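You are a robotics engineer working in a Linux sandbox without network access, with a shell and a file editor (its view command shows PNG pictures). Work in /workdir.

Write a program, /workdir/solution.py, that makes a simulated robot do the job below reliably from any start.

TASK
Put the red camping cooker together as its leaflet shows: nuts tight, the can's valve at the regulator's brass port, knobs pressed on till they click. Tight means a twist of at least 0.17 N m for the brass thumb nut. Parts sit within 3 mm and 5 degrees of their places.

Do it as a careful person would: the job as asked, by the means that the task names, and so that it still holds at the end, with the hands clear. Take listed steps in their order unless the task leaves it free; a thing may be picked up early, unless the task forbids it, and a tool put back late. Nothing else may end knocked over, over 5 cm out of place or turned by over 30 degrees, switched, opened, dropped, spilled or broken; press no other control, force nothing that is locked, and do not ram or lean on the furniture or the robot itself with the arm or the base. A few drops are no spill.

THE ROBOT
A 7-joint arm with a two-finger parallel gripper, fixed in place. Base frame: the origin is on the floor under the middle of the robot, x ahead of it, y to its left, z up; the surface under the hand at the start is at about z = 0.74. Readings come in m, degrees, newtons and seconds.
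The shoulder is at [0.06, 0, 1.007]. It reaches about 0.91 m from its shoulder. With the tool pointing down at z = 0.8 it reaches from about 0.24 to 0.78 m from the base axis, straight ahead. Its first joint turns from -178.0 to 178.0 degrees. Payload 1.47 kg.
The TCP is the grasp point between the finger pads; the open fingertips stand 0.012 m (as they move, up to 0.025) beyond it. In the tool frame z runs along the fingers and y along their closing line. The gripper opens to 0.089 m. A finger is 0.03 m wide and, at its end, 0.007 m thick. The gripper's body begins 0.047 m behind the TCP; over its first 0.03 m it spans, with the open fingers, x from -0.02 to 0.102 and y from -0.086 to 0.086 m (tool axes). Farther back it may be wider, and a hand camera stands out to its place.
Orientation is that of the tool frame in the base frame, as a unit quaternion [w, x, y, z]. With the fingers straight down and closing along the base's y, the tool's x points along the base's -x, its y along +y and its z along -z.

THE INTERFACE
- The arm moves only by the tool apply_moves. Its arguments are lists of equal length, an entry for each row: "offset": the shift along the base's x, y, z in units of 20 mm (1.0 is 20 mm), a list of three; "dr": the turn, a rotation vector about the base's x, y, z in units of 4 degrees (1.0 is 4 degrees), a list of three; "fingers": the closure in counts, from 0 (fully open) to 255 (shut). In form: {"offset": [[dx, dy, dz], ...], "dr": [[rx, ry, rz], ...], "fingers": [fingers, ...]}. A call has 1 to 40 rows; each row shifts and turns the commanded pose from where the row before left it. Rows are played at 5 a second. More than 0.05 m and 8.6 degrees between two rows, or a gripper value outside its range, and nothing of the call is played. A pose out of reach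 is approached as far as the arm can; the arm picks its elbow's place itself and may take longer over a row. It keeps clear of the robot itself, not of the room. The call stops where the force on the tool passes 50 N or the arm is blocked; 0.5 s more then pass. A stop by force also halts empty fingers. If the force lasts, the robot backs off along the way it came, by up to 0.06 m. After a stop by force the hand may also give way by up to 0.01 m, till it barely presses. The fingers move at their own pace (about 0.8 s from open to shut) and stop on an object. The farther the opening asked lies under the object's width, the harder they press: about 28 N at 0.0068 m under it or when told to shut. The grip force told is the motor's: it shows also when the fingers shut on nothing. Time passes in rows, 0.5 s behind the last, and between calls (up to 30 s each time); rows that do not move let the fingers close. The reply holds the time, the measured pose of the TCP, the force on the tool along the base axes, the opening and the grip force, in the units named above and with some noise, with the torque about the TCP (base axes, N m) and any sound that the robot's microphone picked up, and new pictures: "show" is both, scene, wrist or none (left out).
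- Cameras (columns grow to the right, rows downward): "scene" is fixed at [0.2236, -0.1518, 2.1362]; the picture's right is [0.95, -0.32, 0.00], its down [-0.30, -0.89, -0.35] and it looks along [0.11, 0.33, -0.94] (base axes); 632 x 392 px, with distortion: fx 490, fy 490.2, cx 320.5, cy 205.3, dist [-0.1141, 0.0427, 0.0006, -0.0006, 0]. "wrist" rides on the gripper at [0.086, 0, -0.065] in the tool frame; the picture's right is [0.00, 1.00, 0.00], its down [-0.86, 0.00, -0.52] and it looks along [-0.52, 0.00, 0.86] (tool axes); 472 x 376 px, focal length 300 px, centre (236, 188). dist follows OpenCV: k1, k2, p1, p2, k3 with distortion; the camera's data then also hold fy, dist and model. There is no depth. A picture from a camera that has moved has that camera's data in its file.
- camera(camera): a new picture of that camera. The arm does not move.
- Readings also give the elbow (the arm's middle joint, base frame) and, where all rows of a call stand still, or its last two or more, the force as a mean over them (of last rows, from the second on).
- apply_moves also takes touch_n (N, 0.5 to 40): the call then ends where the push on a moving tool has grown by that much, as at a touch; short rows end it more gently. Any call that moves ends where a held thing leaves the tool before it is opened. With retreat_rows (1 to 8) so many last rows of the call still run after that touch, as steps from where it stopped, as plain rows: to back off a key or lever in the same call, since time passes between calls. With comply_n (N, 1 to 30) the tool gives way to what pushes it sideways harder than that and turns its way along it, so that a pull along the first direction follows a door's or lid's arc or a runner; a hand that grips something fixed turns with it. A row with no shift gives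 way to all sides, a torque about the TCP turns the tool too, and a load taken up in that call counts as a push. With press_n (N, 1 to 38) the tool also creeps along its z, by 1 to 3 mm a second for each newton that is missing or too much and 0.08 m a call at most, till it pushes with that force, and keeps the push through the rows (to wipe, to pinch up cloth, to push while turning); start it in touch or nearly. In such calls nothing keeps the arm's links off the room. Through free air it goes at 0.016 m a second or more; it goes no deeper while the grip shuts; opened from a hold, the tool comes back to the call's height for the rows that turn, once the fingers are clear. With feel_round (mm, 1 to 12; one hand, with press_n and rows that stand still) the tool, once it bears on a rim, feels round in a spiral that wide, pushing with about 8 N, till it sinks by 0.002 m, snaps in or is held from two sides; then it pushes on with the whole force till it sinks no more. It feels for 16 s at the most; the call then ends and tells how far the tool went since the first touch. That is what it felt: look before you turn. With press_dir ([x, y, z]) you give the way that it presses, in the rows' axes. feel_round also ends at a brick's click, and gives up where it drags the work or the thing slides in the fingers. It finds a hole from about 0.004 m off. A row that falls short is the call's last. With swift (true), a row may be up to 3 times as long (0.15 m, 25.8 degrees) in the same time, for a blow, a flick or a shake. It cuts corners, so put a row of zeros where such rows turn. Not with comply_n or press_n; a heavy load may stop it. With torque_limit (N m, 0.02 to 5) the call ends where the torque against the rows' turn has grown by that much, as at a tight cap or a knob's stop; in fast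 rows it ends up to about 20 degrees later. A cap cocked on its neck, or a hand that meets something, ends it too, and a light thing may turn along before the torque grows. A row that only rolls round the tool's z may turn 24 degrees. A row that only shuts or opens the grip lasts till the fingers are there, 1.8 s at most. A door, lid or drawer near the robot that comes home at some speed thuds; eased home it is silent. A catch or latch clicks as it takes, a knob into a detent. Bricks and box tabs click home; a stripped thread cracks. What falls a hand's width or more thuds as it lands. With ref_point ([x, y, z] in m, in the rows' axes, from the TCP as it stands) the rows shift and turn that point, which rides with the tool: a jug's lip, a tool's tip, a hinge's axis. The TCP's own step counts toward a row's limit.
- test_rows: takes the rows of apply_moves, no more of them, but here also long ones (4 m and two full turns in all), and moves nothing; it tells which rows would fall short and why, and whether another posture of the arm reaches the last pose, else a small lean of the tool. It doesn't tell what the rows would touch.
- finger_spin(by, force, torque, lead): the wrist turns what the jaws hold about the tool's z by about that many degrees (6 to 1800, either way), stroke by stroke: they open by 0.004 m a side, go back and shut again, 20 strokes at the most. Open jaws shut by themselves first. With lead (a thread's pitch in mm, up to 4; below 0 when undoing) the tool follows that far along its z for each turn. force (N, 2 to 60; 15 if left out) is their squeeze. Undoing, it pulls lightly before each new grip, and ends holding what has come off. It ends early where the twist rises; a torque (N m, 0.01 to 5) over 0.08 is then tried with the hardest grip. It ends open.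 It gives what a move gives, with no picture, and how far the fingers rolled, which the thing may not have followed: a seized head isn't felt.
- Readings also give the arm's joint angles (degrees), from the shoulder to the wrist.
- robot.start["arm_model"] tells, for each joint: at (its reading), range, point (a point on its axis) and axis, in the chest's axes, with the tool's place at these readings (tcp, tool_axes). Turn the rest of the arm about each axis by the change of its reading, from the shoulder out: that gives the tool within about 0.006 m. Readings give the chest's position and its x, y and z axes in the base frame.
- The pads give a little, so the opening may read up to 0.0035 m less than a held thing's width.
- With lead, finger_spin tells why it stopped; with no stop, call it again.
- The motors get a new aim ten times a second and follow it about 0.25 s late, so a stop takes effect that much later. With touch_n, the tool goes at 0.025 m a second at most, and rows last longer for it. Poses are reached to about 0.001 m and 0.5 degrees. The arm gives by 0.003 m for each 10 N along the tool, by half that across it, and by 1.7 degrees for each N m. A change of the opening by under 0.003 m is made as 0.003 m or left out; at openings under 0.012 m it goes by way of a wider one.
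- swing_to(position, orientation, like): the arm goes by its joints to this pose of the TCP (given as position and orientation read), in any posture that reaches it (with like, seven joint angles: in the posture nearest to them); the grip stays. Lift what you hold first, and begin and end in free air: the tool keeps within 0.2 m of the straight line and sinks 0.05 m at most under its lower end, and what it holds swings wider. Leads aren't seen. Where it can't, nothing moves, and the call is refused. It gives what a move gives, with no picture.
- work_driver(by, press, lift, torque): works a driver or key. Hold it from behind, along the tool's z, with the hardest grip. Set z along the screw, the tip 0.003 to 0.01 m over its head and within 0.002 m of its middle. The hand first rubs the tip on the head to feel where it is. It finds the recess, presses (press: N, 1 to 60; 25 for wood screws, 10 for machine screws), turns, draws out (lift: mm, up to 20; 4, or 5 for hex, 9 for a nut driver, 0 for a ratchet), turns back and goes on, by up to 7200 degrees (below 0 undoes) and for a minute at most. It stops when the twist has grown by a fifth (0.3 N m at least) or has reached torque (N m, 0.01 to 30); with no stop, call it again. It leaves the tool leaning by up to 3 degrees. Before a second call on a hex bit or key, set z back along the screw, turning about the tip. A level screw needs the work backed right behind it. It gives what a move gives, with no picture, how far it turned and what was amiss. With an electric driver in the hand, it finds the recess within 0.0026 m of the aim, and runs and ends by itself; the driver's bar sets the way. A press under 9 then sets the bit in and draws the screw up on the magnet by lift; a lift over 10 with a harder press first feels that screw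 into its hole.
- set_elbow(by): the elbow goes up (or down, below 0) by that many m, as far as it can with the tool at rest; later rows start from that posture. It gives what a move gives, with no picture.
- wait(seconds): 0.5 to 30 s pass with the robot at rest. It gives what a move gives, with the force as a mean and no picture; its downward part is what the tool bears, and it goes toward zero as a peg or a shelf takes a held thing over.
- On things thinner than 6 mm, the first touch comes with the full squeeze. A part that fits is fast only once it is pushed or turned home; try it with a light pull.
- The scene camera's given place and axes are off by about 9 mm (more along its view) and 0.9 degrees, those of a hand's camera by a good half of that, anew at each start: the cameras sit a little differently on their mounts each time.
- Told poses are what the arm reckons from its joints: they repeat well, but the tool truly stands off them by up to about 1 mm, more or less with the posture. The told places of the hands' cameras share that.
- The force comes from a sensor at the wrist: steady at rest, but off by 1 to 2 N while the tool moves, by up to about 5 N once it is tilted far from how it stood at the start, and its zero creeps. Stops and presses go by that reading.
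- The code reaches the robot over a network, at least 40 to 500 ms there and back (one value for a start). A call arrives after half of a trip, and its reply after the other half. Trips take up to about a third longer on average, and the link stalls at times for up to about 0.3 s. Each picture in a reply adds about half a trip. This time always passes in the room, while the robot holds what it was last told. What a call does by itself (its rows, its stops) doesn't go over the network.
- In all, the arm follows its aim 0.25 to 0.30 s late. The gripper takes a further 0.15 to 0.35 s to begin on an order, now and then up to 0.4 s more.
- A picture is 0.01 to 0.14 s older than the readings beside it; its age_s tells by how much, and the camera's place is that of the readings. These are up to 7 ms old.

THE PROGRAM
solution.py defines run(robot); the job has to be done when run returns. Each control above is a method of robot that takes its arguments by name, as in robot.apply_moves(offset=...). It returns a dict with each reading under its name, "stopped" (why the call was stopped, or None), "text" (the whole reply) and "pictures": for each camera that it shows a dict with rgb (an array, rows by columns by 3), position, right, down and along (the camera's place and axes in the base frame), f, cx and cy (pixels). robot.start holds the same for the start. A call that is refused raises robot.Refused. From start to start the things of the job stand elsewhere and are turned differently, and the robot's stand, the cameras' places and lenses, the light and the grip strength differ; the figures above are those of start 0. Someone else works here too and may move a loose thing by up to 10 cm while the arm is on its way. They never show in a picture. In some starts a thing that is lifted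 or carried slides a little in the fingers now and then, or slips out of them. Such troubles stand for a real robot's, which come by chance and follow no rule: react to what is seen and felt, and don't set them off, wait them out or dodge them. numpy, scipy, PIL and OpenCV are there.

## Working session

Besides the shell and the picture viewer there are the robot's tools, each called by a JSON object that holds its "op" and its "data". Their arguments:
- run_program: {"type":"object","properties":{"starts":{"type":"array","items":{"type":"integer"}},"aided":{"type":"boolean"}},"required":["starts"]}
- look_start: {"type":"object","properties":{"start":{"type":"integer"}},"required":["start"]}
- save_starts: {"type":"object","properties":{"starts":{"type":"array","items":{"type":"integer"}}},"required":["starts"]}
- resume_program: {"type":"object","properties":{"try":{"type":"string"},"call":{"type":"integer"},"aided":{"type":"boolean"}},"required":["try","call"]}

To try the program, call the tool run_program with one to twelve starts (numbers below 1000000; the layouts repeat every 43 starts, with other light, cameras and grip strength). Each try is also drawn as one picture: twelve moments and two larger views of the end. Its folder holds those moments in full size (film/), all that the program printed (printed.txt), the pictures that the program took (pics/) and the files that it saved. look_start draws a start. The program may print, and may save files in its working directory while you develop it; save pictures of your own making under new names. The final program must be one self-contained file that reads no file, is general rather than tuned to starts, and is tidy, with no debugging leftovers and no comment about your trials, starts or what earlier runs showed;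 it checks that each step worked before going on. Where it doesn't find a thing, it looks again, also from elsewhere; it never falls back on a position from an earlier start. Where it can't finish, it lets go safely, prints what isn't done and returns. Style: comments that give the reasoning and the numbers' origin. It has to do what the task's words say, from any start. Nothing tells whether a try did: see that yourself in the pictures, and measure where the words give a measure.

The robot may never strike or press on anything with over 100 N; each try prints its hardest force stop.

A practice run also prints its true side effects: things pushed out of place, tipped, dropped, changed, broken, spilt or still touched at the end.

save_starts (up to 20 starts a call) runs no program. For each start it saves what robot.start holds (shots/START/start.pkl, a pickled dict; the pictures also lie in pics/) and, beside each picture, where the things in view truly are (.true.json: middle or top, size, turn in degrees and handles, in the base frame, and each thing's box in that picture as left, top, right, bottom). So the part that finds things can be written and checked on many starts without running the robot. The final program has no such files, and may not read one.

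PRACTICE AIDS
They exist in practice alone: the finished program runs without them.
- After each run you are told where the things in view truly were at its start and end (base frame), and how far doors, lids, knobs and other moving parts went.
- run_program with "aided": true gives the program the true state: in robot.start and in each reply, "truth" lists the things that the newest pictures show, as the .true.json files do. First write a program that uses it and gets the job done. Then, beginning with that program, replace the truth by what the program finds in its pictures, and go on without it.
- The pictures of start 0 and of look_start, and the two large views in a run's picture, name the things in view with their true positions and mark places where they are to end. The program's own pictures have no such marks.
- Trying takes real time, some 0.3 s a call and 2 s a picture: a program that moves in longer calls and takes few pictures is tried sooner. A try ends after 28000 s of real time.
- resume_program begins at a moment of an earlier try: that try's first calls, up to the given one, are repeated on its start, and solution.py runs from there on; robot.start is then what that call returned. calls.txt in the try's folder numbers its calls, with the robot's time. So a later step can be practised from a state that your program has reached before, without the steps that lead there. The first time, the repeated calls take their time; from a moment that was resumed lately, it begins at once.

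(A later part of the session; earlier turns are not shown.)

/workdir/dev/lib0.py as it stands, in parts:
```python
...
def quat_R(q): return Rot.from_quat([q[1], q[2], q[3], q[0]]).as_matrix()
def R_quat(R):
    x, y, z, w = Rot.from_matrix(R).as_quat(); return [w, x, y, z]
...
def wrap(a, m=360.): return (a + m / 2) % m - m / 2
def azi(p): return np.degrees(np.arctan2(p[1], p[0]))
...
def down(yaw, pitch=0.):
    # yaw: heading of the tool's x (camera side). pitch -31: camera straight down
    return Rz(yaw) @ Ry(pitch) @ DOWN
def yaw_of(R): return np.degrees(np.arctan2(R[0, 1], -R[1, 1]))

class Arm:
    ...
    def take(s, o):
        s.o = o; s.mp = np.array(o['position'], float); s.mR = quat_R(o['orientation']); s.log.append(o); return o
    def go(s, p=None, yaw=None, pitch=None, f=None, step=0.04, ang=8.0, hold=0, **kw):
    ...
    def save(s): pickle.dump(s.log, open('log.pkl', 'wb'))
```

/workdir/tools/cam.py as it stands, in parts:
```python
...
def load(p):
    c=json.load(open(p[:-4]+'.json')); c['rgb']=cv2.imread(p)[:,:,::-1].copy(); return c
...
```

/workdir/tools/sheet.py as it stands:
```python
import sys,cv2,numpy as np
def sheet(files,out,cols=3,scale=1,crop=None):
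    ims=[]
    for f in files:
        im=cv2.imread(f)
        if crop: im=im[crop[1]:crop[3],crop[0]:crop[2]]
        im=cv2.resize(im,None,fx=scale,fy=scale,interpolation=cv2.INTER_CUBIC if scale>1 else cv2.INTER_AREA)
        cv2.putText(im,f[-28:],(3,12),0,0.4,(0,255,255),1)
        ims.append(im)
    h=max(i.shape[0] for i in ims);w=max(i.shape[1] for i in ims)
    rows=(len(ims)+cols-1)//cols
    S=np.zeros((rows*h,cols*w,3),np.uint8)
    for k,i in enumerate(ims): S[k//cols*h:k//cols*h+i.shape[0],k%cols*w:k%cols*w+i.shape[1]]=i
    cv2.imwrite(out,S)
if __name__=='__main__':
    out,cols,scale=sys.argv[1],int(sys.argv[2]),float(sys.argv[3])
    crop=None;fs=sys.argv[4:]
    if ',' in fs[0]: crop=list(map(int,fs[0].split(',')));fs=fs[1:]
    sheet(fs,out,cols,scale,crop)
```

View /workdir/v/a.png

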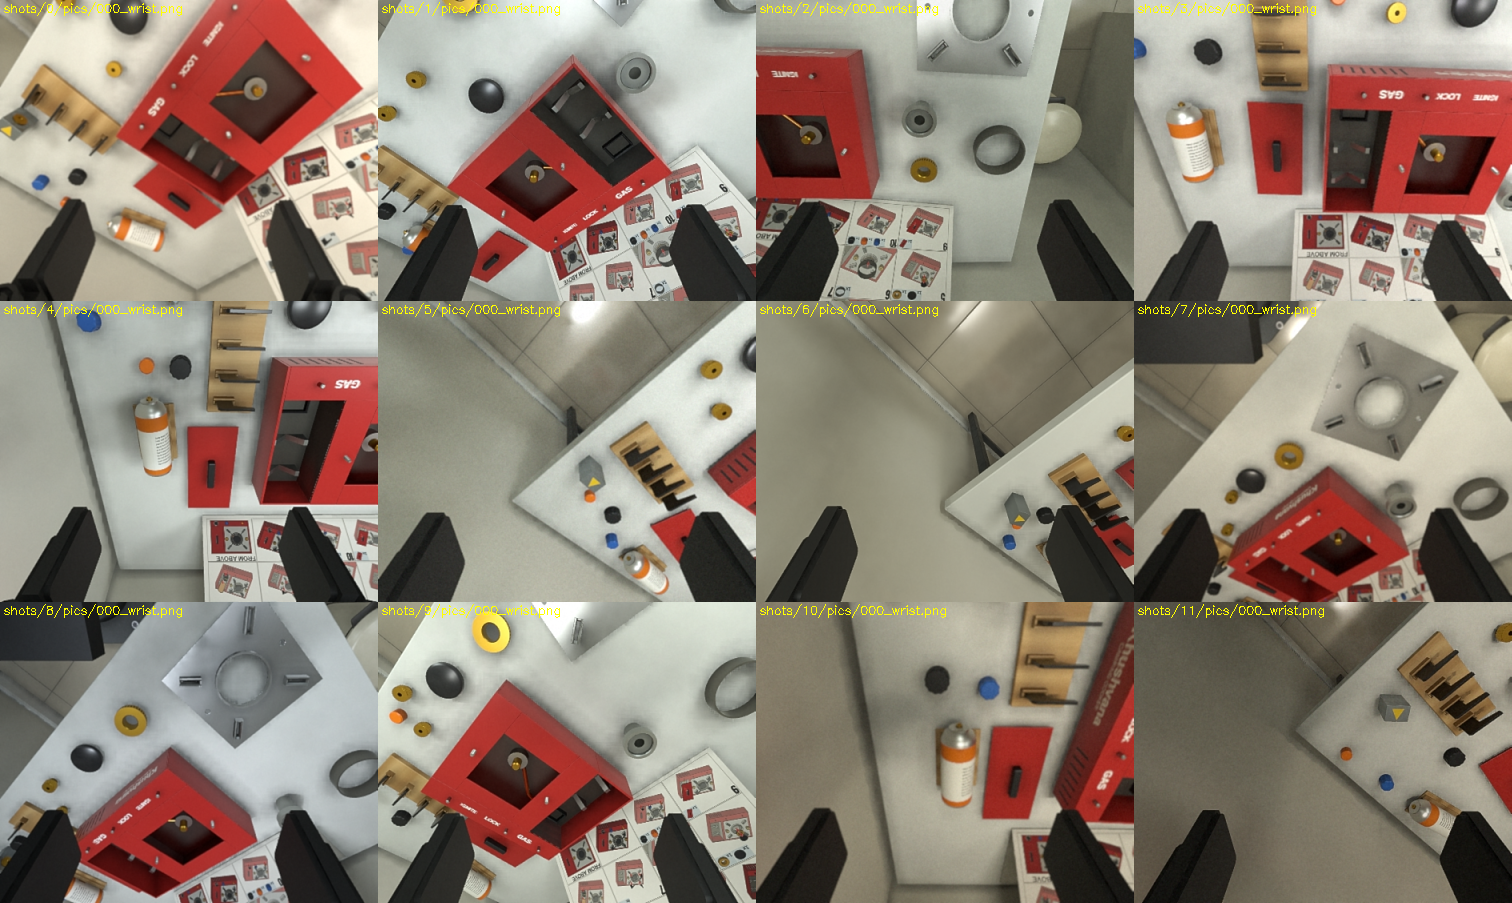

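{"op": "run_program", "data": {"starts": [45], "aided": true}}

```text
start 45: the program crashed; ended at 145 s after 58 calls; force stops 1, the hardest at 64 N; side effects: none; picture: runs/006_start45/film.png
truly, at the start (base frame, m): red camping cooker middle [0.514, -0.08, 0.784], turned -92.0 degrees; burner body middle [0.499, 0.151, 0.767], turned -80.0 degrees; brass flame ring middle [0.62, 0.151, 0.749], turned -116.0 degrees; black burner top middle [0.296, 0.028, 0.748], turned -81.0 degrees; steel drip plate middle [0.35, 0.24, 0.748], turned -93.0 degrees; wind guard ring middle [0.575, 0.29, 0.754], turned 119.0 degrees; black pan arm middle [0.301, -0.308, 0.774], turned -90.0 degrees; black pan arm middle [0.343, -0.308, 0.774], turned -90.0 degrees; black pan arm middle [0.385, -0.307, 0.774], turned -90.0 degrees; black pan arm middle [0.427, -0.307, 0.774], turned -90.0 degrees; gas regulator middle [0.301, -0.396, 0.767], turned -111.0 degrees; slim butane can middle [0.563, -0.454, 0.771], turned -101.0 degrees; red bay cover middle [0.618, -0.3, 0.753], turned -96.0 degrees; brass thumb nut middle [0.322, -0.084, 0.751], turned 5.0 degrees; brass thumb nut middle [0.306, -0.135, 0.751], turned 73.0 degrees; black gas knob middle [0.417, -0.407, 0.75], turned -88.0 degrees
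truly, at the end (base frame, m): red camping cooker middle [0.514, -0.08, 0.784], turned -92.0 degrees; burner body middle [0.499, 0.151, 0.767], turned -80.0 degrees; brass flame ring middle [0.62, 0.151, 0.749], turned -116.0 degrees; black burner top middle [0.296, 0.028, 0.748], turned -81.0 degrees; steel drip plate middle [0.35, 0.24, 0.748], turned -93.0 degrees; wind guard ring middle [0.575, 0.29, 0.754], turned 119.0 degrees; black pan arm middle [0.301, -0.308, 0.774], turned -90.0 degrees; black pan arm middle [0.343, -0.308, 0.774], turned -90.0 degrees; black pan arm middle [0.385, -0.307, 0.774], turned -90.0 degrees; black pan arm middle [0.427, -0.307, 0.774], turned -90.0 degrees; gas regulator middle [0.301, -0.396, 0.767], turned -111.0 degrees; slim butane can middle [0.563, -0.454, 0.771], turned -101.0 degrees; red bay cover middle [0.618, -0.3, 0.753], turned -96.0 degrees; brass thumb nut middle [0.322, -0.084, 0.751], turned 5.0 degrees; brass thumb nut middle [0.306, -0.135, 0.751], turned 73.0 degrees; black gas knob middle [0.417, -0.407, 0.75], turned -88.0 degrees
  36.7] [122.1, 116.6, -108.7, 127.9, 82.9, 103.7, -90.9]
socket 0.15 45 0 [-12.1 -27.6  36.7] [101.2, 92.5, -103.5, 106.3, 69.1, 119.3, -8.2]
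top 0.16 90 -31 [-12.1 -26.7  37.1] [106.3, 68.1, -120.6, 165.3, 57.7, 83.1, -102.3]
top 0.17 90 10 [-11.6 -45.1  30.5] [121.8, 116.4, -107.1, 161.7, 64.4, 107.6, -86.0]
top 0.18 90 30 [-11.6 -79.9  35.8] [121.8, 116.4, -107.2, 161.7, 64.4, 107.6, -86.0]
nut 0.14 90 -31 [-12.8 -79.   35.6] [72.1, -20.0, -124.4, 131.2, 7.8, 69.9, -95.2]
nut 0.15 90 10 [-13.1 -79.4  35.8] [90.9, 41.4, -120.1, 157.5, 41.9, 55.3, -105.1]
nut 0.17 90 30 [-12.4 -79.8  36. ] [110.1, 62.4, -111.4, 165.6, 46.4, 53.0, -87.9]
rack 0.19 0 -31 [-12.4 -79.   36. ] [52.2, 1.7, -123.0, 136.5, 58.4, 48.4, -64.4]
rack 0.19 0 0 [-12.1 -79.2  36.1] [67.4, -9.9, -120.5, 122.2, -0.2, 48.6, -4.9]
rack 0.19 -90 0 [-12.4 -79.4  35.7] [72.6, -5.8, -124.0, 125.3, -13.5, 44.3, 96.3]
arm 0.17 0 20 [-12.6 -79.2  35.2] [95.3, -38.1, -125.2, 93.1, -35.9, 77.3, 28.2]
reg 0.16 -21 -31 [-12.5 -78.8  35.7] [23.5, -35.6, -100.0, 140.3, 4.5, 14.0, -19.4]
stopped stopped in row 4: the force on the tool passed its limit at 64 N (the readings are from after the stop); the commanded pose is now the measured one
reg 0.17 -21 15 [0. 0. 0.] [35.2, -22.4, -106.3, 136.0, 4.7, 19.9, -9.3]
Traceback (most recent call last):
  File "solution.py", line 80, in run
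    see('reg',[0.301,-0.396,0.77],[(0.16,-21,-31),(0.17,-21,15),(0.17,-111,15)])
    ~~~^^^^^^^^^^^^^^^^^^^^^^^^^^^^^^^^^^^^^^^^^^^^^^^^^^^^^^^^^^^^^^^^^^^^^^^^^
  File "solution.py", line 61, in see
    o=a.look(t,d,y,p); o['tag']=name; print(name,d,y,p,np.round((o['position']-a.p)*1000,1),o['joint angles'])
  File "solution.py", line 51, in look
    return s.go(p, yaw, pitch, hold=2, show='wrist', **kw)
           ~~~~^^^^^^^^^^^^^^^^^^^^^^^^^^^^^^^^^^^^^^^^^^^
  File "solution.py", line 41, in go
    o = s.take(s.r.apply_moves(offset=off[:k], dr=dr[:k], fingers=[s.f] * k, **k2))
               ~~~~~~~~~~~~~~~^^^^^^^^^^^^^^^^^^^^^^^^^^^^^^^^^^^^^^^^^^^^^^^^^^^^
Refused: row 1 steps farther than a row can; nothing moved
```

```bash
cd /workdir; cut -c1-700 runs/006_start45/printed.txt | head -40; sed -n 20,40p runs/006_start45/calls.txt | cut -c1-250
```

```text
[{'name': 'red camping cooker', 'centre': [0.514, -0.08, 0.784], 'size': [0.29, 0.236, 0.089], 'yaw': -92.0, 'tilt': 0, 'foot_top_z': [0.74, 0.829]}, {'name': 'burner body', 'centre': [0.499, 0.151, 0.767], 'size': [0.054, 0.054, 0.054], 'yaw': -80.0, 'tilt': 0, 'foot_top_z': [0.74, 0.794]}]
well 0.18 -90 -31 [-0.7 -1.5 -0.3] [82.9, 95.0, -103.2, 116.3, 63.0, 86.3, 54.5]
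well 0.18 -90 -10 [ 0.5 -1.5  0.2] [73.3, 81.0, -104.0, 117.4, 68.6, 90.7, 43.3]
well 0.18 0 -10 [-0.  -1.2 -0.2] [78.3, 67.0, -102.2, 128.3, 72.5, 78.8, -52.7]
bay 0.2 0 -31 [-0.  -1.3 -0.2] [67.2, 59.0, -105.2, 141.7, 91.4, 68.7, -84.8]
bay 0.2 0 -10 [ 0.1 -0.9  0.1] [54.2, 59.9, -98.5, 118.8, 69.1, 78.5, -66.6]
bay 0.2 90 -15 [-0.1 -1.3 -0.1] [33.6, 45.0, -81.1, 102.2, 53.9, 88.0, -150.2]
panel 0.16 0 -31 [-0.5 -1.4  0.4] [86.8, 65.3, -116.1, 164.6, 91.2, 69.8, -89.6]
panel 0.17 90 10 [ 0.2 -2.3  0.9] [82.3, 59.3, -106.0, 140.1, 52.4, 67.8, -146.3]
panel 0.16 0 -31 [-0.4 -1.5  0.6] [119.9, 105.4, -106.2, 173.8, 100.0, 87.7, -50.7]
panel 0.17 90 10 [ 0.2 -1.   1.1] [96.0, 86.2, -110.1, 138.6, 65.1, 92.9, -135.7]
burner 0.16 90 -31 [ 0.3 -1.3  0.8] [75.7, 65.4, -91.7, 127.7, 89.0, 100.7, -140.6]
burner 0.17 90 10 [ 0.2 -0.9  0.8] [95.0, 84.3, -99.5, 116.1, 71.4, 92.2, -112.7]
burner 0.2 90 30 [ 0.4 -1.2  0.7] [95.7, 91.8, -99.9, 99.6, 59.6, 96.7, -98.4]
flame 0.16 90 -31 [ 0.6 -1.4  1.6] [55.1, 70.0, -80.6, 100.6, 94.6, 98.6, -132.8]
flame 0.17 90 10 [ 0.1 -1.5  1.4] [72.3, 84.5, -93.8, 89.5, 74.9, 90.6, -108.1]
flame 0.18 90 30 [-0.1 -1.4  1.2] [72.1, 91.1, -95.9, 74.2, 62.6, 93.6, -94.5]
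guard 0.17 90 -31 [ 0.4 -0.9  1.6] [76.1, 69.2, -83.7, 108.0, 98.6, 93.7, -120.6]
guard 0.18 90 10 [ 0.5 -1.5  1.9] [80.7, 82.6, -93.6, 80.1, 73.2, 94.7, -90.7]
guard 0.2 90 30 [ 0.2 -1.2  1.8] [66.1, 85.5, -93.1, 41.1, 61.1, 106.9, -70.8]
plate 0.2 90 -31 [  0.2  -2.7 -18.2] [115.4, 78.8, -102.0, 156.2, 98.5, 105.0, -128.9]
plate 0.2 90 0 [  0.5  -2.5 -17.3] [119.9, 110.6, -109.4, 137.2, 90.8, 117.8, -103.1]
plate 0.22 90 25 [  0.7  -3.  -18.1] [118.6, 103.1, -104.9, 110.6, 71.3, 111.1, -87.6]
plate 0.2 0 0 [  0.3  -2.2 -18.1] [119.1, 101.2, -105.7, 136.6, 86.1, 108.8, -16.5]
socket 0.14 45 -31 [ -8.  -25.7  38.7] [120.9, 113.0, -106.8, 140.0, 94.7, 113.7, -20.2]
socket 0.15 135 0 [-12.  -27.6  36.7] [122.1, 116.6, -108.7, 127.9, 82.9, 103.7, -90.9]
socket 0.15 45 0 [-12.1 -27.6  36.7] [101.2, 92.5, -103.5, 106.3, 69.1, 119.3, -8.2]
top 0.16 90 -31 [-12.1 -26.7  37.1] [106.3, 68.1, -120.6, 165.3, 57.7, 83.1, -102.3]
top 0.17 90 10 [-11.6 -45.1  30.5] [121.8, 116.4, -107.1, 161.7, 64.4, 107.6, -86.0]
top 0.18 90 30 [-11.6 -79.9  35.8] [121.8, 116.4, -107.2, 161.7, 64.4, 107.6, -86.0]
nut 0.14 90 -31 [-12.8 -79.   35.6] [72.1, -20.0, -124.4, 131.2, 7.8, 69.9, -95.2]
nut 0.15 90 10 [-13.1 -79.4  35.8] [90.9, 41.4, -120.1, 157.5, 41.9, 55.3, -105.1]
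nut 0.17 90 30 [-12.4 -79.8  36. ] [110.1, 62.4, -111.4, 165.6, 46.4, 53.0, -87.9]
rack 0.19 0 -31 [-12.4 -79.   36. ] [52.2, 1.7, -123.0, 136.5, 58.4, 48.4, -64.4]
rack 0.19 0 0 [-12.1 -79.2  36.1] [67.4, -9.9, -120.5, 122.2, -0.2, 48.6, -4.9]
rack 0.19 -90 0 [-12.4 -79.4  35.7] [72.6, -5.8, -124.0, 125.3, -13.5, 44.3, 96.3]
arm 0.17 0 20 [-12.6 -79.2  35.2] [95.3, -38.1, -125.2, 93.1, -35.9, 77.3, 28.2]
reg 0.16 -21 -31 [-12.5 -78.8  35.7] [23.5, -35.6, -100.0, 140.3, 4.5, 14.0, -19.4]
stopped stopped in row 4: the force on the tool passed its limit at 64 N (the readings are from after the stop); the commanded pose is now the measured one
reg 0.17 -21 15 [0. 0. 0.] [35.2, -22.4, -106.3, 136.0, 4.7, 19.9, -9.3]
20 63.2 s apply_moves
21 65.6 s apply_moves
22 67.3 s apply_moves
23 70.0 s apply_moves
24 72.4 s apply_moves
25 74.1 s apply_moves
26 76.9 s apply_moves
27 79.2 s apply_moves
28 80.9 s apply_moves
29 82.5 s apply_moves
30 85.3 s apply_moves
31 87.0 s apply_moves
32 89.3 s apply_moves
33 91.2 s apply_moves
34 94.8 s apply_moves
35 96.2 s apply_moves
36 99.2 s apply_moves
37 102.7 s apply_moves
38 104.4 s apply_moves
39 107.5 s apply_moves
40 109.3 s apply_moves
```

```bash
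cd /workdir; P=runs/006_start45/pics; F=($(ls $P/*wrist.png)); echo ${#F[@]}; python3 tools/sheet.py v/a.png 3 1.25 ${F[1]} ${F[4]} ${F[7]} ${F[9]} ${F[10]} ${F[11]} ${F[12]} ${F[13]} ${F[14]}; python3 tools/sheet.py v/b.png 3 2.6 136,100,336,270 ${F[@]:17:9}
```

```text
45
```

View /workdir/v/a.png

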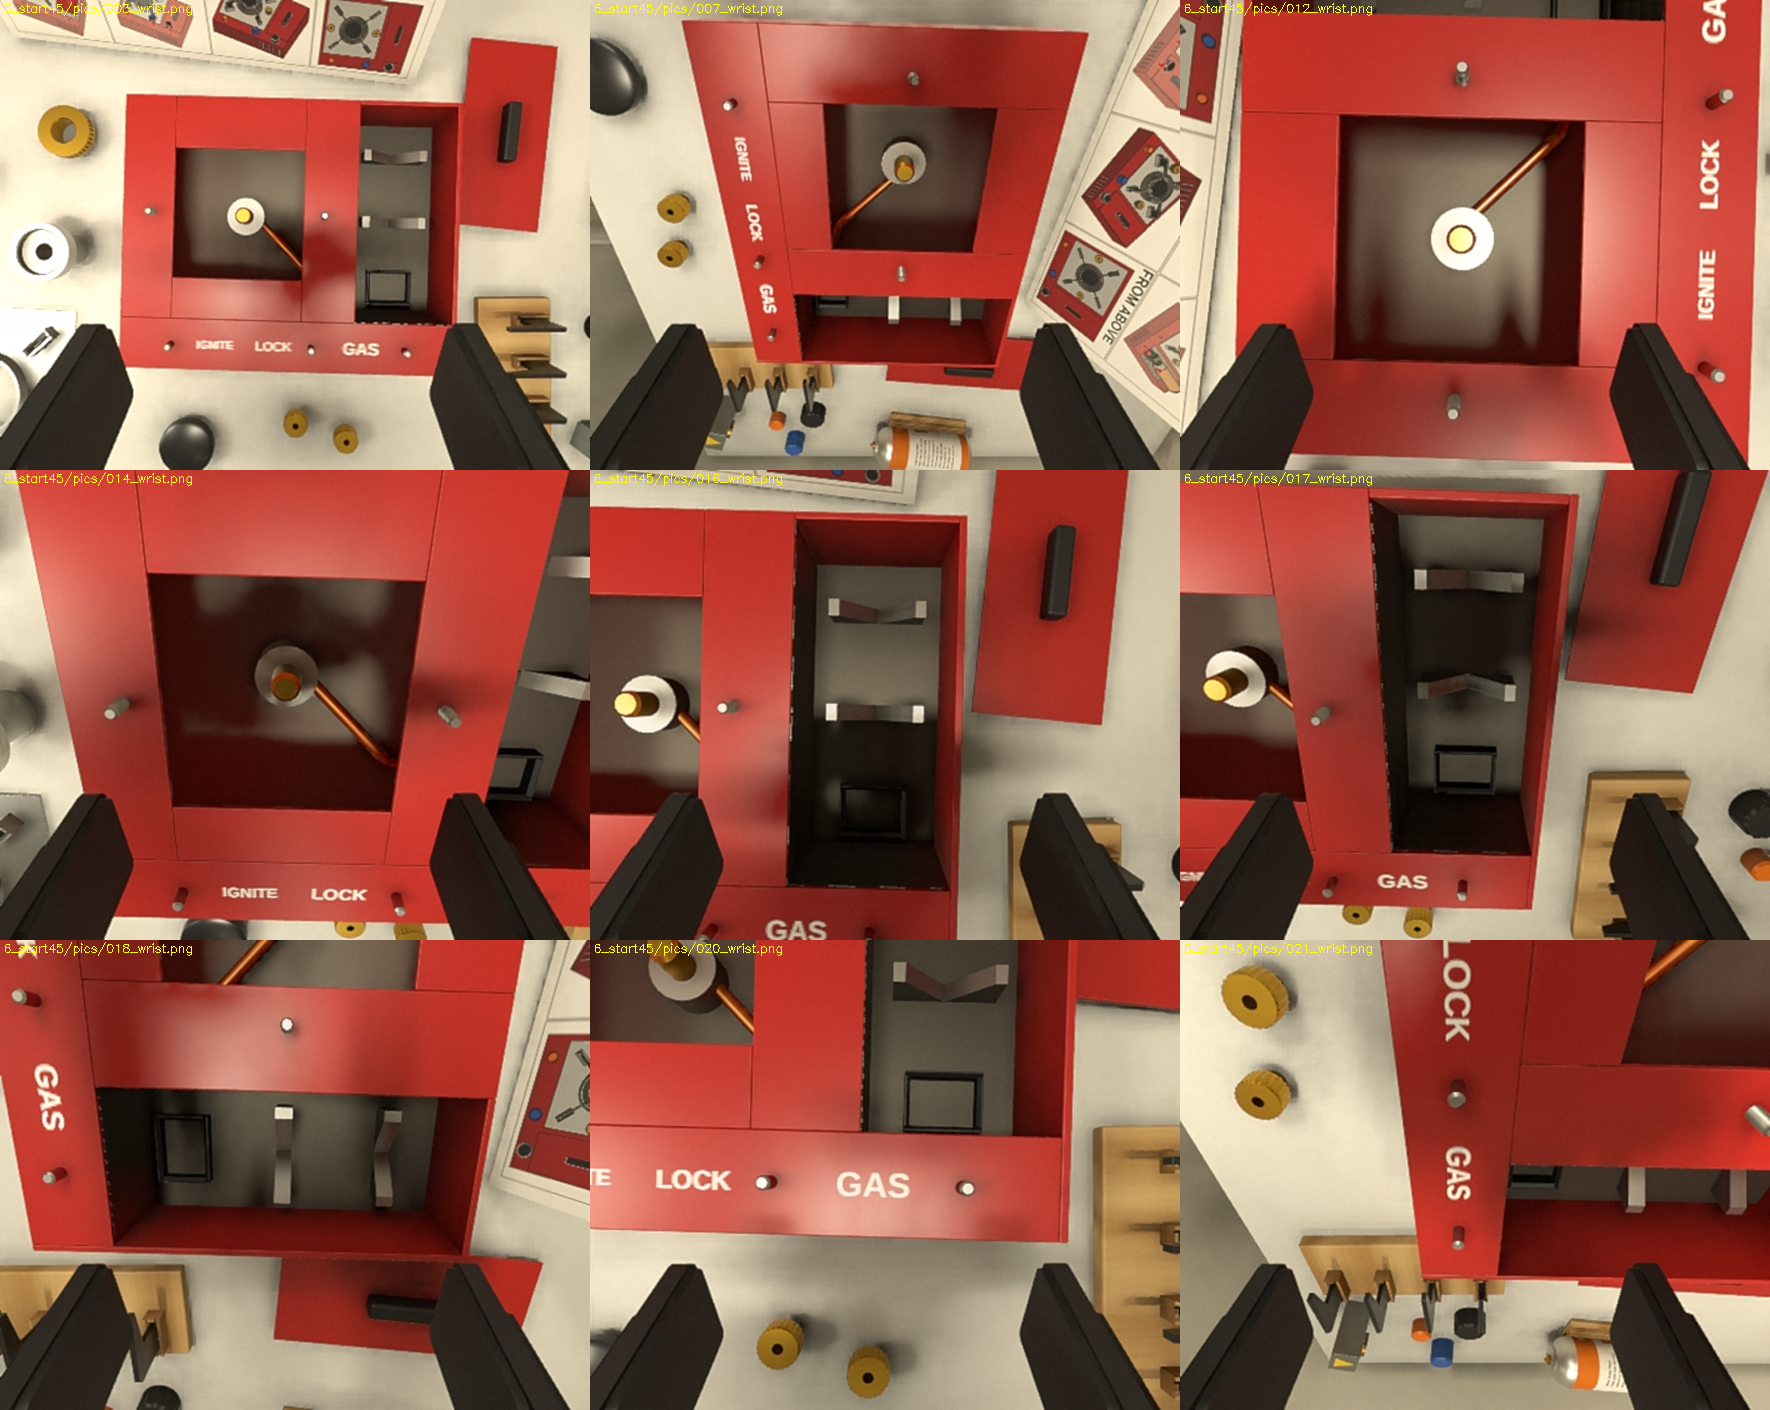

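View /workdir/v/b.png

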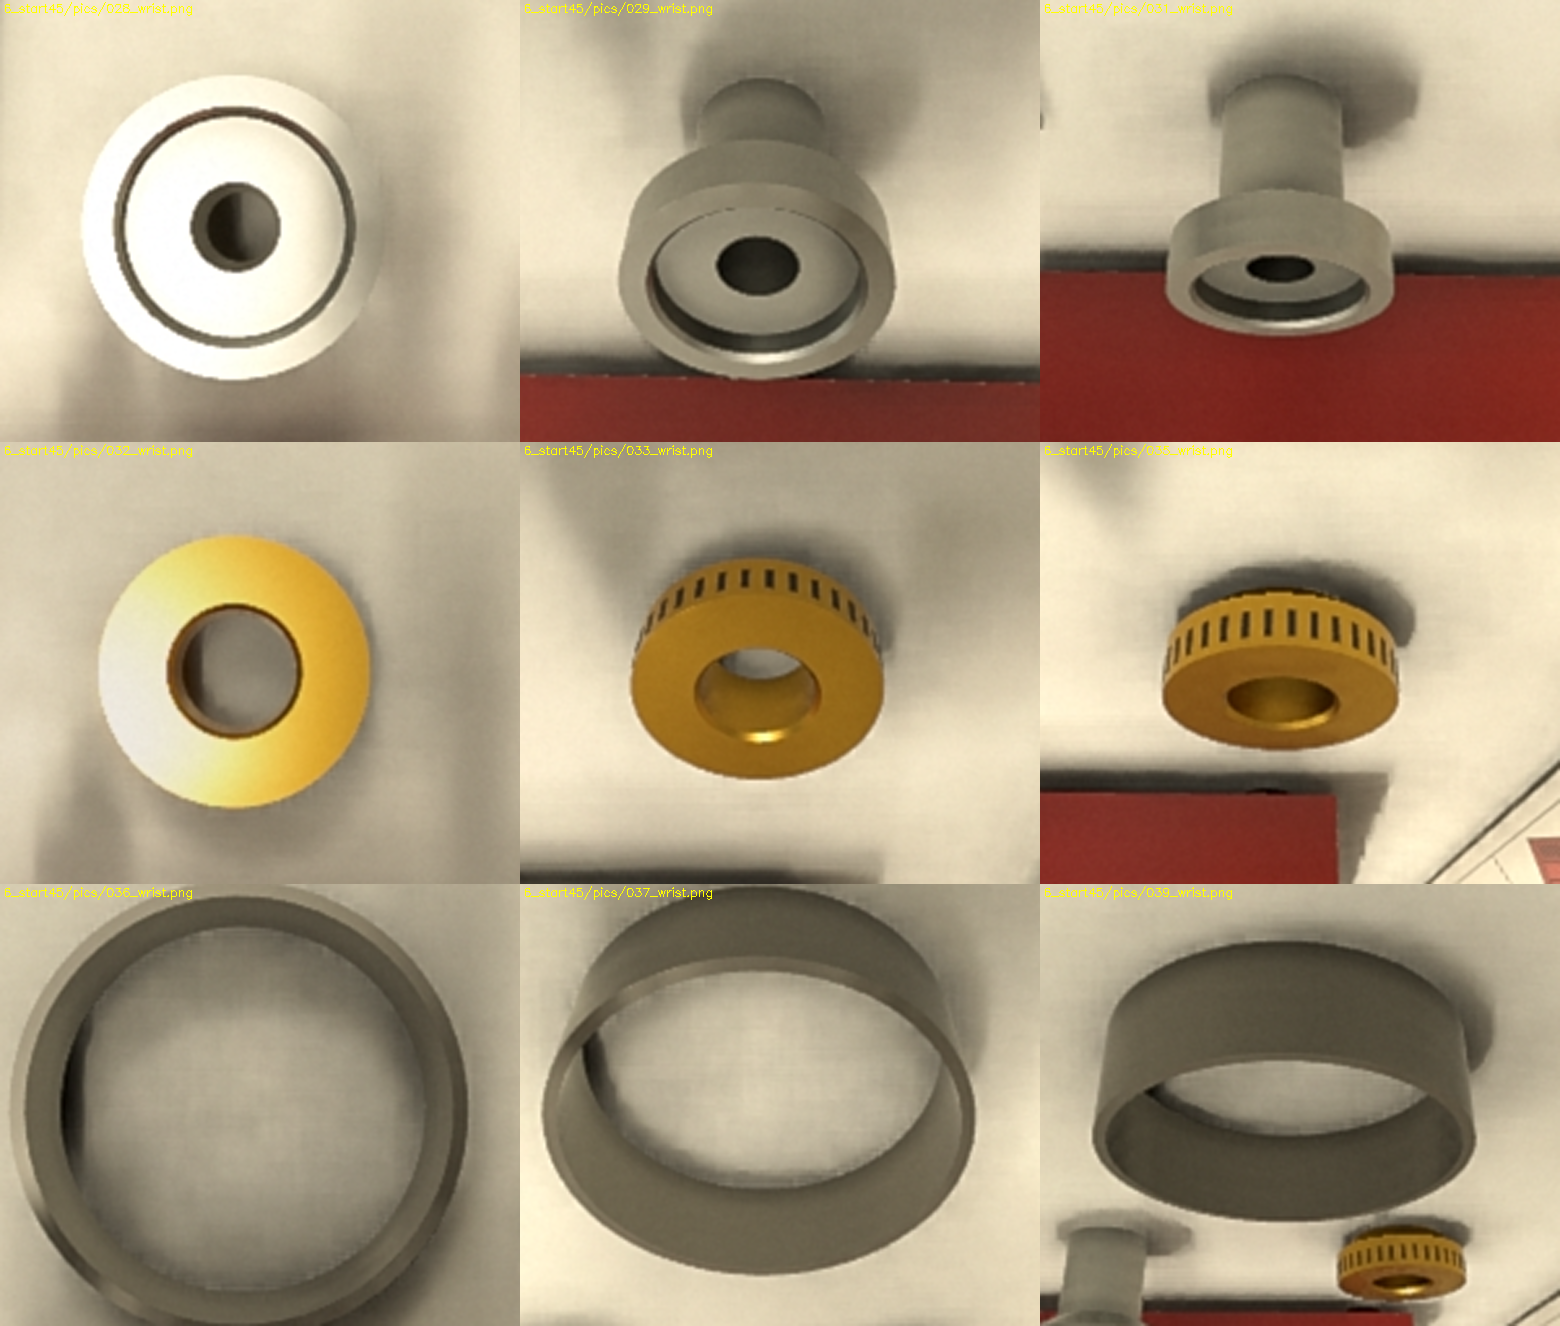

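```bash
cd /workdir; cat > dev/kin.py <<'E'
class Kin:
    def __init__(s, start):
        m = start['arm_model']; s.at = np.array(m['at']); s.range = np.array(m['range'])
        C = np.array(start['chest position'])
        s.pt = np.array(m['point']) + C; s.ax = np.array(m['axis']); s.ax /= np.linalg.norm(s.ax, axis=1)[:, None]
        s.tcp = np.array(m['tcp']) + C; s.R = Rot.from_matrix(np.array(m['tool_axes']).T).as_matrix()
    def fk(s, q):
        Rs = Rot.from_rotvec(s.ax * np.radians(q - s.at)[:, None]).as_matrix()
        R, t = np.eye(3), np.zeros(3); pts, axs = [], []
        for Ri, c, a in zip(Rs, s.pt, s.ax):
            pts.append(R @ c + t); axs.append(R @ a)
            t = t + R @ (c - Ri @ c); R = R @ Ri
        return R @ s.tcp + t, R @ s.R, np.array(pts), np.array(axs)
    def ik(s, p, R, psi):
        q = np.array([azi(p), 10., 0., 70., 0., 60., -psi]); free = [0, 1, 3, 4, 5, 6]
        for _ in range(40):
            t, Rt, pts, axs = s.fk(q)
            e = np.r_[p - t, 0.3 * Rot.from_matrix(R @ Rt.T).as_rotvec()]
            if np.linalg.norm(e) < 1e-4: break
            J = np.vstack([np.cross(axs, t - pts).T, 0.3 * axs.T])[:, free]
            d = np.degrees(J.T @ np.linalg.solve(J @ J.T + 1e-4 * np.eye(6), e))
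            q[free] += d * min(1, 25 / np.abs(d).max())
        return q, np.linalg.norm(e)
E
cat dev/lib0.py dev/kin.py > /tmp/t.py; cat >> /tmp/t.py <<'E'
import json
st=pickle.load(open('shots/45/start.pkl','rb'));k=Kin(st)
p,R,_,_=k.fk(np.array([82.9, 95.0, -103.2, 116.3, 63.0, 86.3, 54.5]));print(p,yaw_of(R))
for r in [.2,.24,.3,.5,.7,.75,.78,.79,.8]:
  for z in [.76,.85,.95,1.05]:
    q,e=k.ik(np.array([r,0,z]),down(0),0);print(r,z,np.round(q),round(e,4))
import collections
D=collections.defaultdict(list)
for s in range(46):
    for t in json.load(open(f'shots/{s}/pics/000_scene.true.json'))['things']: D[t['name']].append(np.hypot(*t['centre'][:2]))
for n,v in D.items(): print(n,np.round(np.sort(v)[[0,1,-3,-2,-1]],3) if len(v)>3 else v)
E
python3 /tmp/t.py
cat > dev/e3.py <<'E'
def run(robot):
    a = Arm(robot); k = Kin(robot.start)
    def rep(tag,o,p=None):
        print(tag,o['t'],o['stopped'],'err',np.round((np.array(o['position'])-(a.p if p is None else p))*1000,1),np.round(Rot.from_matrix(quat_R(o['orientation'])@a.R.T).as_rotvec(degrees=True),2),o['joint angles'])
    def swing(p,yaw,pitch=0):
        p=np.array(p,float);psi=wrap(yaw-azi(p));q,e=k.ik(p,down(yaw,pitch),psi)
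        o=a.take(robot.swing_to(position=list(p),orientation=R_quat(down(yaw,pitch)),like=list(q)))
        a.p,a.R,a.yaw,a.pitch=p,down(yaw,pitch),azi(p)+psi,pitch
        rep('swing',o); print('   like',np.round(q,1)); return o
    o=swing([0.45,-0.1,1.0],0); print(o['text'])
    rep('hold',a.go(hold=2))
    rep('down',a.go([0.45,-0.1,0.9]))
    rep('hold',a.go(hold=2))
    for d in [0.0003,0.0003,0.0003,-0.001,0.002]:
        rep('small',a.go(a.p+[d,d,0],hold=1))
    rep('yaw',a.go(yaw=60))
    rep('yaw',a.go(yaw=120))
    rep('yaw',a.go(yaw=0))
    rep('side',a.go([0.4,0.2,0.9],yaw=30))
    rep('side',a.go([0.45,-0.1,0.9],yaw=0))
    swing([0.45,-0.1,0.9],0)
    swing([0.4,0.2,0.9],150)
    rep('down',a.go([0.4,0.2,0.85]))
    rep('up',a.go([0.4,0.2,0.92]))
    swing([0.4,0.2,0.92],-100)
    swing([0.27,-0.2,0.92],-100)
    rep('down',a.go([0.27,-0.2,0.85]))
    rep('up',a.go([0.27,-0.2,0.92]))
    swing([0.6,-0.45,0.92],-100)
    rep('down',a.go([0.6,-0.45,0.85]))
    rep('up',a.go([0.6,-0.45,0.92]))
    swing([0.5,-0.2,0.92],-100,-31)
    for f in [50,100,150,200,230,240,245,250,255,0]:
        o=a.go(f=f,show='wrist'); print(f,o['t'],o['finger_gap'],o['grip_force'],o['position'])
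    o=robot.test_rows(offset=[[1,0,0]],dr=[[0,0,0]],fingers=[0]); print(o)
    a.save()
E
cat dev/lib0.py dev/kin.py dev/e3.py > solution.py
```

```text
[0.52968615 0.00388128 0.88955724] -89.89458551763597
0.2 0.76 [ -0. -64.   0. 197.  -0.  47.  -0.] 0.0
0.2 0.85 [ -0. -85.   0. 186.  -0.  79.  -0.] 0.0
0.2 0.95 [ -0. -79.   0. 168.  -0.  91.  -0.] 0.0
0.2 1.05 [ -0. -70.   0. 149.  -0. 101.  -0.] 0.0
0.24 0.76 [ -0. -33.   0. 187.  -0.  26.  -0.] 0.0
0.24 0.85 [ -0. -62.   0. 180.  -0.  62.  -0.] 0.0001
0.24 0.95 [ -0. -66.   0. 165.  -0.  81.  -0.] 0.0
0.24 1.05 [ -0. -61.   0. 147.  -0.  94.  -0.] 0.0
0.3 0.76 [ -0. -15.   0. 175.  -0.  20.  -0.] 0.0
0.3 0.85 [ -0. -39.   0. 171.  -0.  48.  -0.] 0.0
0.3 0.95 [ -0. -49.   0. 158.  -0.  70.  -0.] 0.0
0.3 1.05 [ -0. -48.   0. 142.  -0.  86.  -0.] 0.0
0.5 0.76 [ -0.  17.   0. 135.  -0.  28.  -0.] 0.0
0.5 0.85 [ -0.   4.   0. 133.  -0.  43.  -0.] 0.0
0.5 0.95 [ -0.  -5.   0. 125.  -0.  60.  -0.] 0.0
0.5 1.05 [ -0.  -8.   0. 112.  -0.  76.  -0.] 0.0
0.7 0.76 [-0. 47.  0. 82.  0. 50. -0.] 0.0
0.7 0.85 [-0. 40.  0. 80.  0. 60. -0.] 0.0001
0.7 0.95 [-0. 36.  0. 70.  0. 74. -0.] 0.0
0.7 1.05 [-0. 39.  0. 48.  0. 93. -0.] 0.0001
0.75 0.76 [-0. 59.  0. 61.  0. 60. -0.] 0.0001
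0.75 0.85 [-0. 53.  0. 57.  0. 70. -0.] 0.0
0.75 0.95 [-0. 54.  0. 39.  0. 87. -0.] 0.0001
0.75 1.05 [-0. 51.  0. 30.  0. 99. -0.] 0.0345
0.78 0.76 [-0. 72.  0. 37.  0. 71. -0.] 0.0
0.78 0.85 [-0. 72.  0. 23.  0. 85. -0.] 0.0009
0.78 0.95 [-0. 51.  0. 46.  0. 81. -0.] 0.0205
0.78 1.05 [-0. 55.  0. 24.  0. 99. -0.] 0.0572
0.79 0.76 [-0. 83.  0. 18.  0. 79. -0.] 0.0046
0.79 0.85 [-0. 70.  0. 27.  0. 83. -0.] 0.0143
0.79 0.95 [-0. 53.  0. 43.  0. 83. -0.] 0.0301
0.79 1.05 [ -0.  61.   0.  13.   0. 105.  -0.] 0.0666
0.8 0.76 [-0. 78.  0. 26.  0. 76. -0.] 0.0222
0.8 0.85 [-0. 74.  0. 20.  0. 86. -0.] 0.0278
0.8 0.95 [-0. 55.  0. 40.  0. 84. -0.] 0.0399
0.8 1.05 [-0. 57.  0. 22.  0. 98. -0.] 0.0722
red camping cooker [0.488 0.49  0.668 0.669 0.675]
burner body [0.521 0.521 0.762 0.781 0.831]
brass flame ring [0.286 0.293 0.638 0.739 0.74 ]
black burner top [0.28  0.282 0.485 0.502 0.647]
steel drip plate [0.405 0.411 0.552 0.573 0.579]
wind guard ring [0.597 0.6   0.817 0.82  0.856]
black pan arm [0.348 0.369 0.661 0.666 0.698]
gas regulator [0.34  0.374 0.64  0.655 0.731]
slim butane can [0.581 0.629 0.869 0.871 0.897]
red bay cover [0.617 0.622 0.827 0.833 0.846]
brass thumb nut [0.253 0.275 0.522 0.536 0.541]
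black gas knob [0.46  0.464 0.712 0.72  0.752]
orange spark button [0.346 0.412 0.494 0.743 0.747]
blue lock knob [np.float64(0.5542174663433118)]
```

{"op": "run_program", "data": {"starts": [45], "aided": true}}

```text
start 45: the program ran to its end; ended at 65 s after 37 calls; force stops 0; side effects: none; picture: runs/007_start45/film.png
truly, at the start (base frame, m): red camping cooker middle [0.514, -0.08, 0.784], turned -92.0 degrees; burner body middle [0.499, 0.151, 0.767], turned -80.0 degrees; brass flame ring middle [0.62, 0.151, 0.749], turned -116.0 degrees; black burner top middle [0.296, 0.028, 0.748], turned -81.0 degrees; steel drip plate middle [0.35, 0.24, 0.748], turned -93.0 degrees; wind guard ring middle [0.575, 0.29, 0.754], turned 119.0 degrees; black pan arm middle [0.301, -0.308, 0.774], turned -90.0 degrees; black pan arm middle [0.343, -0.308, 0.774], turned -90.0 degrees; black pan arm middle [0.385, -0.307, 0.774], turned -90.0 degrees; black pan arm middle [0.427, -0.307, 0.774], turned -90.0 degrees; gas regulator middle [0.301, -0.396, 0.767], turned -111.0 degrees; slim butane can middle [0.563, -0.454, 0.771], turned -101.0 degrees; red bay cover middle [0.618, -0.3, 0.753], turned -96.0 degrees; brass thumb nut middle [0.322, -0.084, 0.751], turned 5.0 degrees; brass thumb nut middle [0.306, -0.135, 0.751], turned 73.0 degrees; black gas knob middle [0.417, -0.407, 0.75], turned -88.0 degrees
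truly, at the end (base frame, m): red camping cooker middle [0.514, -0.08, 0.784], turned -92.0 degrees; burner body middle [0.499, 0.151, 0.767], turned -80.0 degrees; brass flame ring middle [0.62, 0.151, 0.749], turned -116.0 degrees; black burner top middle [0.296, 0.028, 0.748], turned -81.0 degrees; steel drip plate middle [0.35, 0.24, 0.748], turned -93.0 degrees; wind guard ring middle [0.575, 0.29, 0.754], turned 119.0 degrees; black pan arm middle [0.301, -0.308, 0.774], turned -90.0 degrees; black pan arm middle [0.343, -0.308, 0.774], turned -90.0 degrees; black pan arm middle [0.385, -0.307, 0.774], turned -90.0 degrees; black pan arm middle [0.427, -0.307, 0.774], turned -90.0 degrees; gas regulator middle [0.301, -0.396, 0.767], turned -111.0 degrees; slim butane can middle [0.563, -0.454, 0.771], turned -101.0 degrees; red bay cover middle [0.618, -0.3, 0.753], turned -96.0 degrees; brass thumb nut middle [0.322, -0.084, 0.751], turned 5.0 degrees; brass thumb nut middle [0.306, -0.135, 0.751], turned 73.0 degrees; black gas knob middle [0.417, -0.407, 0.75], turned -88.0 degrees
9202]
0 64.6 0.0888 0.1 [0.5003, -0.1999, 0.9202]
{'stopped': None, 'text': 'every row is in reach', 'every row is in reach': '', 'truth': [{'name': 'red camping cooker', 'centre': [0.514, -0.08, 0.784], 'size': [0.29, 0.236, 0.089], 'yaw': -92.0, 'tilt': 0, 'foot_top_z': [0.74, 0.829]}, {'name': 'burner body', 'centre': [0.499, 0.151, 0.767], 'size': [0.054, 0.054, 0.054], 'yaw': -80.0, 'tilt': 0, 'foot_top_z': [0.74, 0.794]}, {'name': 'brass flame ring', 'centre': [0.62, 0.151, 0.749], 'size': [0.052, 0.052, 0.019], 'yaw': -116.0, 'tilt': 0, 'foot_top_z': [0.74, 0.759]}, {'name': 'black burner top', 'centre': [0.296, 0.028, 0.748], 'size': [0.056, 0.056, 0.017], 'yaw': -81.0,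 'tilt': 0, 'foot_top_z': [0.74, 0.757]}, {'name': 'steel drip plate', 'centre': [0.35, 0.24, 0.748], 'size': [0.176, 0.176, 0.017], 'yaw': -93.0, 'tilt': 0, 'foot_top_z': [0.74, 0.757]}, {'name': 'wind guard ring', 'centre': [0.575, 0.29, 0.754], 'size': [0.092, 0.092, 0.028], 'yaw': 119.0, 'tilt': 0, 'foot_top_z': [0.74, 0.768]}, {'name': 'black pan arm', 'centre': [0.301, -0.308, 0.774], 'size': [0.055, 0.004, 0.044], 'yaw': -90.0, 'tilt': 0, 'foot_top_z': [0.752, 0.796]}, {'name': 'black pan arm', 'centre': [0.343, -0.308, 0.774], 'size': [0.055, 0.004, 0.044], 'yaw': -90.0, 'tilt': 0, 'foot_top_z': [0.752, 0.796]}, {'name': 'black pan arm', 'centre': [0.385, -0.307, 0.774], 'size': [0.055, 0.004, 0.044], 'yaw': -90.0, 'tilt': 0, 'foot_top_z': [0.752, 0.796]}, {'name': 'black pan arm', 'centre': [0.427, -0.307, 0.774], 'size': [0.055, 0.004, 0.044], 'yaw': -90.0, 'tilt': 0, 'foot_top_z': [0.752, 0.796]}, {'name': 'gas regulator', 'centre': [0.301, -0.396, 0.767], 'size': [0.036, 0.03, 0.054], 'yaw': -111.0, 'tilt': 0, 'foot_top_z': [0.74, 0.794]}, {'name': 'slim butane can', 'centre': [0.563, -0.454, 0.771], 'size': [0.05, 0.05, 0.137], 'yaw': -101.0, 'tilt': 90, 'foot_top_z': [0.746, 0.796]}, {'name': 'red bay cover', 'centre': [0.618, -0.3, 0.753], 'size': [0.09, 0.194, 0.026], 'yaw': -96.0, 'tilt': 0, 'foot_top_z': [0.74, 0.766]}, {'name': 'brass thumb nut', 'centre': [0.322, -0.084, 0.751], 'size': [0.025, 0.024, 0.022], 'yaw': 5.0, 'tilt': 0, 'foot_top_z': [0.74, 0.762]}, {'name': 'brass thumb nut', 'centre': [0.306, -0.135, 0.751], 'size': [0.025, 0.024, 0.022], 'yaw': 73.0, 'tilt': 0, 'foot_top_z': [0.74, 0.762]}, {'name': 'black gas knob', 'centre': [0.417, -0.407, 0.75], 'size': [0.034, 0.034, 0.02], 'yaw': -88.0, 'tilt': 0, 'foot_top_z': [0.74, 0.76]}], 'pictures':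 {}}
```

```bash
cd /workdir; cat $(ls -d runs/* | tail -1)/printed.txt | head -48
```

```text
swing 3.5 None err [-0.2  0.1 -0.4] [-0.23  0.11 -0.11] [-16.5, -14.0, 2.1, 126.1, 0.3, 67.9, -14.5]
   like [-14.4 -14.    0.  126.2  -0.   67.9 -14.4]
t: 3.5
position: [0.4498, -0.0999, 0.9996]
orientation: [0.002, 1.0, -0.001, -0.001]
wrist_force: [0.2, -0.1, -0.2]
wrist_torque: [0.01, 0.03, 0.01]
finger_gap: 0.0888
grip_force: 0.1
joint angles: [-16.5, -14.0, 2.1, 126.1, 0.3, 67.9, -14.5]
elbow: [0.042, 0.0073, 1.3041]
chest position: [0.0002, 0.0001, 1.0071]
chest axes: [[1.0, 0.0, 0.0], [0.0, 1.0, 0.0], [0.0, 0.0, 1.0]]
hold 4.8 None err [-0.2  0.  -0.2] [-0.23  0.11 -0.34] [-16.6, -14.0, 2.1, 126.1, 0.3, 67.9, -14.4]
down 6.0 None err [-0.3  0.2  0. ] [-0.23  0.23 -0.23] [-16.2, -7.6, 1.9, 137.0, 0.0, 50.8, -14.1]
hold 7.3 None err [-0.3  0.2  0.4] [-0.23  0.11 -0.34] [-16.2, -7.7, 1.9, 137.1, 0.0, 50.7, -14.1]
small 8.4 None err [-0.6 -0.1  0.4] [-0.23  0.11 -0.34] [-16.2, -7.7, 1.9, 137.1, 0.0, 50.7, -14.1]
small 9.5 None err [0.4 0.6 0.3] [-0.23  0.11 -0.23] [-16.1, -7.5, 2.0, 136.9, 0.0, 50.7, -13.9]
small 10.5 None err [-0.   0.2  0.3] [-0.23  0.11 -0.23] [-16.2, -7.6, 2.0, 136.9, 0.0, 50.7, -14.0]
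small 11.6 None err [-0.2 -0.1  0.3] [-0.23  0.11 -0.34] [-16.2, -7.7, 1.9, 137.1, 0.0, 50.7, -14.1]
small 12.7 None err [ 0.2 -0.3  0.1] [-0.23  0.11 -0.23] [-16.1, -7.4, 2.1, 136.7, 0.0, 50.7, -13.8]
yaw 15.0 None err [ 0.2 -0.4  0.2] [ 0.06 -0.1   0.1 ] [-11.8, -7.4, -2.3, 136.7, -0.3, 50.7, -73.9]
yaw 17.2 None err [ 0.2 -0.5  0.1] [0.06 0.1  0.16] [-7.5, -7.4, -6.5, 136.7, -1.0, 50.7, -133.5]
yaw 20.9 None err [ 0.3 -0.4  0.1] [ 0.11  0.   -0.  ] [-14.4, -7.4, 0.3, 136.8, 0.2, 50.6, -14.2]
side 23.2 None err [-0.4  0.7  0.3] [ 0.06 -0.22  0.02] [7.7, -10.2, 22.5, 138.8, 4.9, 50.5, -3.2]
side 25.4 None err [-0.2 -1.1  0.6] [ 0.11  0.11 -0.  ] [-13.1, -7.6, -1.4, 136.9, -0.2, 50.8, -14.4]
swing 26.3 None err [ 0.3 -0.2 -0.2] [-0.11  0.11  0.11] [-13.0, -7.5, -1.3, 137.0, -0.3, 50.6, -14.2]
   like [-14.4  -7.7   0.  137.1  -0.   50.6 -14.4]
swing 29.3 None err [-0.5  0.1 -0.2] [-0.03 -0.11 -0.02] [25.5, -9.3, 4.9, 138.8, 0.9, 50.5, -120.1]
   like [  30.5   -9.3    0.   138.7   -0.    50.5 -119.5]
down 30.3 None err [0.  0.4 0.4] [-0.17 -0.19 -0.02] [25.4, -3.6, 5.2, 142.2, 0.3, 41.4, -119.6]
up 31.4 None err [-0.1 -0.3 -0.2] [-0.06 -0.22 -0.02] [30.3, -11.1, 0.2, 137.1, -0.2, 53.9, -119.4]
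swing 37.1 None err [-0.4 -0.2  0.1] [-0.07  0.09 -0.14] [27.3, -11.1, 3.1, 136.9, 0.6, 54.2, 130.0]
   like [ 30.5 -11.1   0.  136.9  -0.   54.1 130.5]
swing 39.6 None err [ 0.  -0.3  0. ] [-0.07  0.09  0.02] [-43.3, -33.6, -0.3, 155.2, -0.3, 58.3, 56.7]
   like [-43.6 -33.6   0.  155.2   0.   58.4  56.3]
down 40.7 None err [-0.2  0.4  0. ] [-0.07  0.09  0.02] [-43.2, -25.0, -0.4, 162.0, -0.4, 43.0, 56.8]
up 41.7 None err [-0.2  0.2 -0.2] [-0.25 -0.06  0.02] [-43.1, -33.8, -0.4, 155.4, -0.4, 58.2, 56.8]
swing 45.0 None err [16.8  0.7 10.5] [-4.69 -2.44 -3.  ] [-37.4, 55.5, -2.2, 40.8, -0.5, 79.0, 64.5]
   like [-39.8  60.6   0.   32.    0.   87.4  60.2]
down 46.1 None err [ 4.5  5.5 -1.8] [-2.07 -0.39 -0.55] [-37.9, 55.6, -1.8, 53.2, 0.1, 69.7, 61.5]
up 47.3 None err [  6.4   9.1 -10.4] [0.26 0.22 0.18] [-38.5, 60.2, -1.3, 34.5, 1.2, 85.7, 60.6]
swing 49.9 None err [0.6 0.1 0.6] [0.13 0.01 0.06] [-12.0, 5.2, -0.3, 122.5, -37.6, 57.2, 109.9]
   like [-12.3   5.2   0.  122.7 -37.8  57.1 110.1]
50 51.4 0.072 0.0 [0.5003, -0.1999, 0.9202]
100 52.7 0.054 0.1 [0.5003, -0.1999, 0.9202]
150 54.0 0.0367 0.1 [0.5003, -0.1999, 0.9202]
200 55.6 0.0187 0.0 [0.5003, -0.1999, 0.9202]
```

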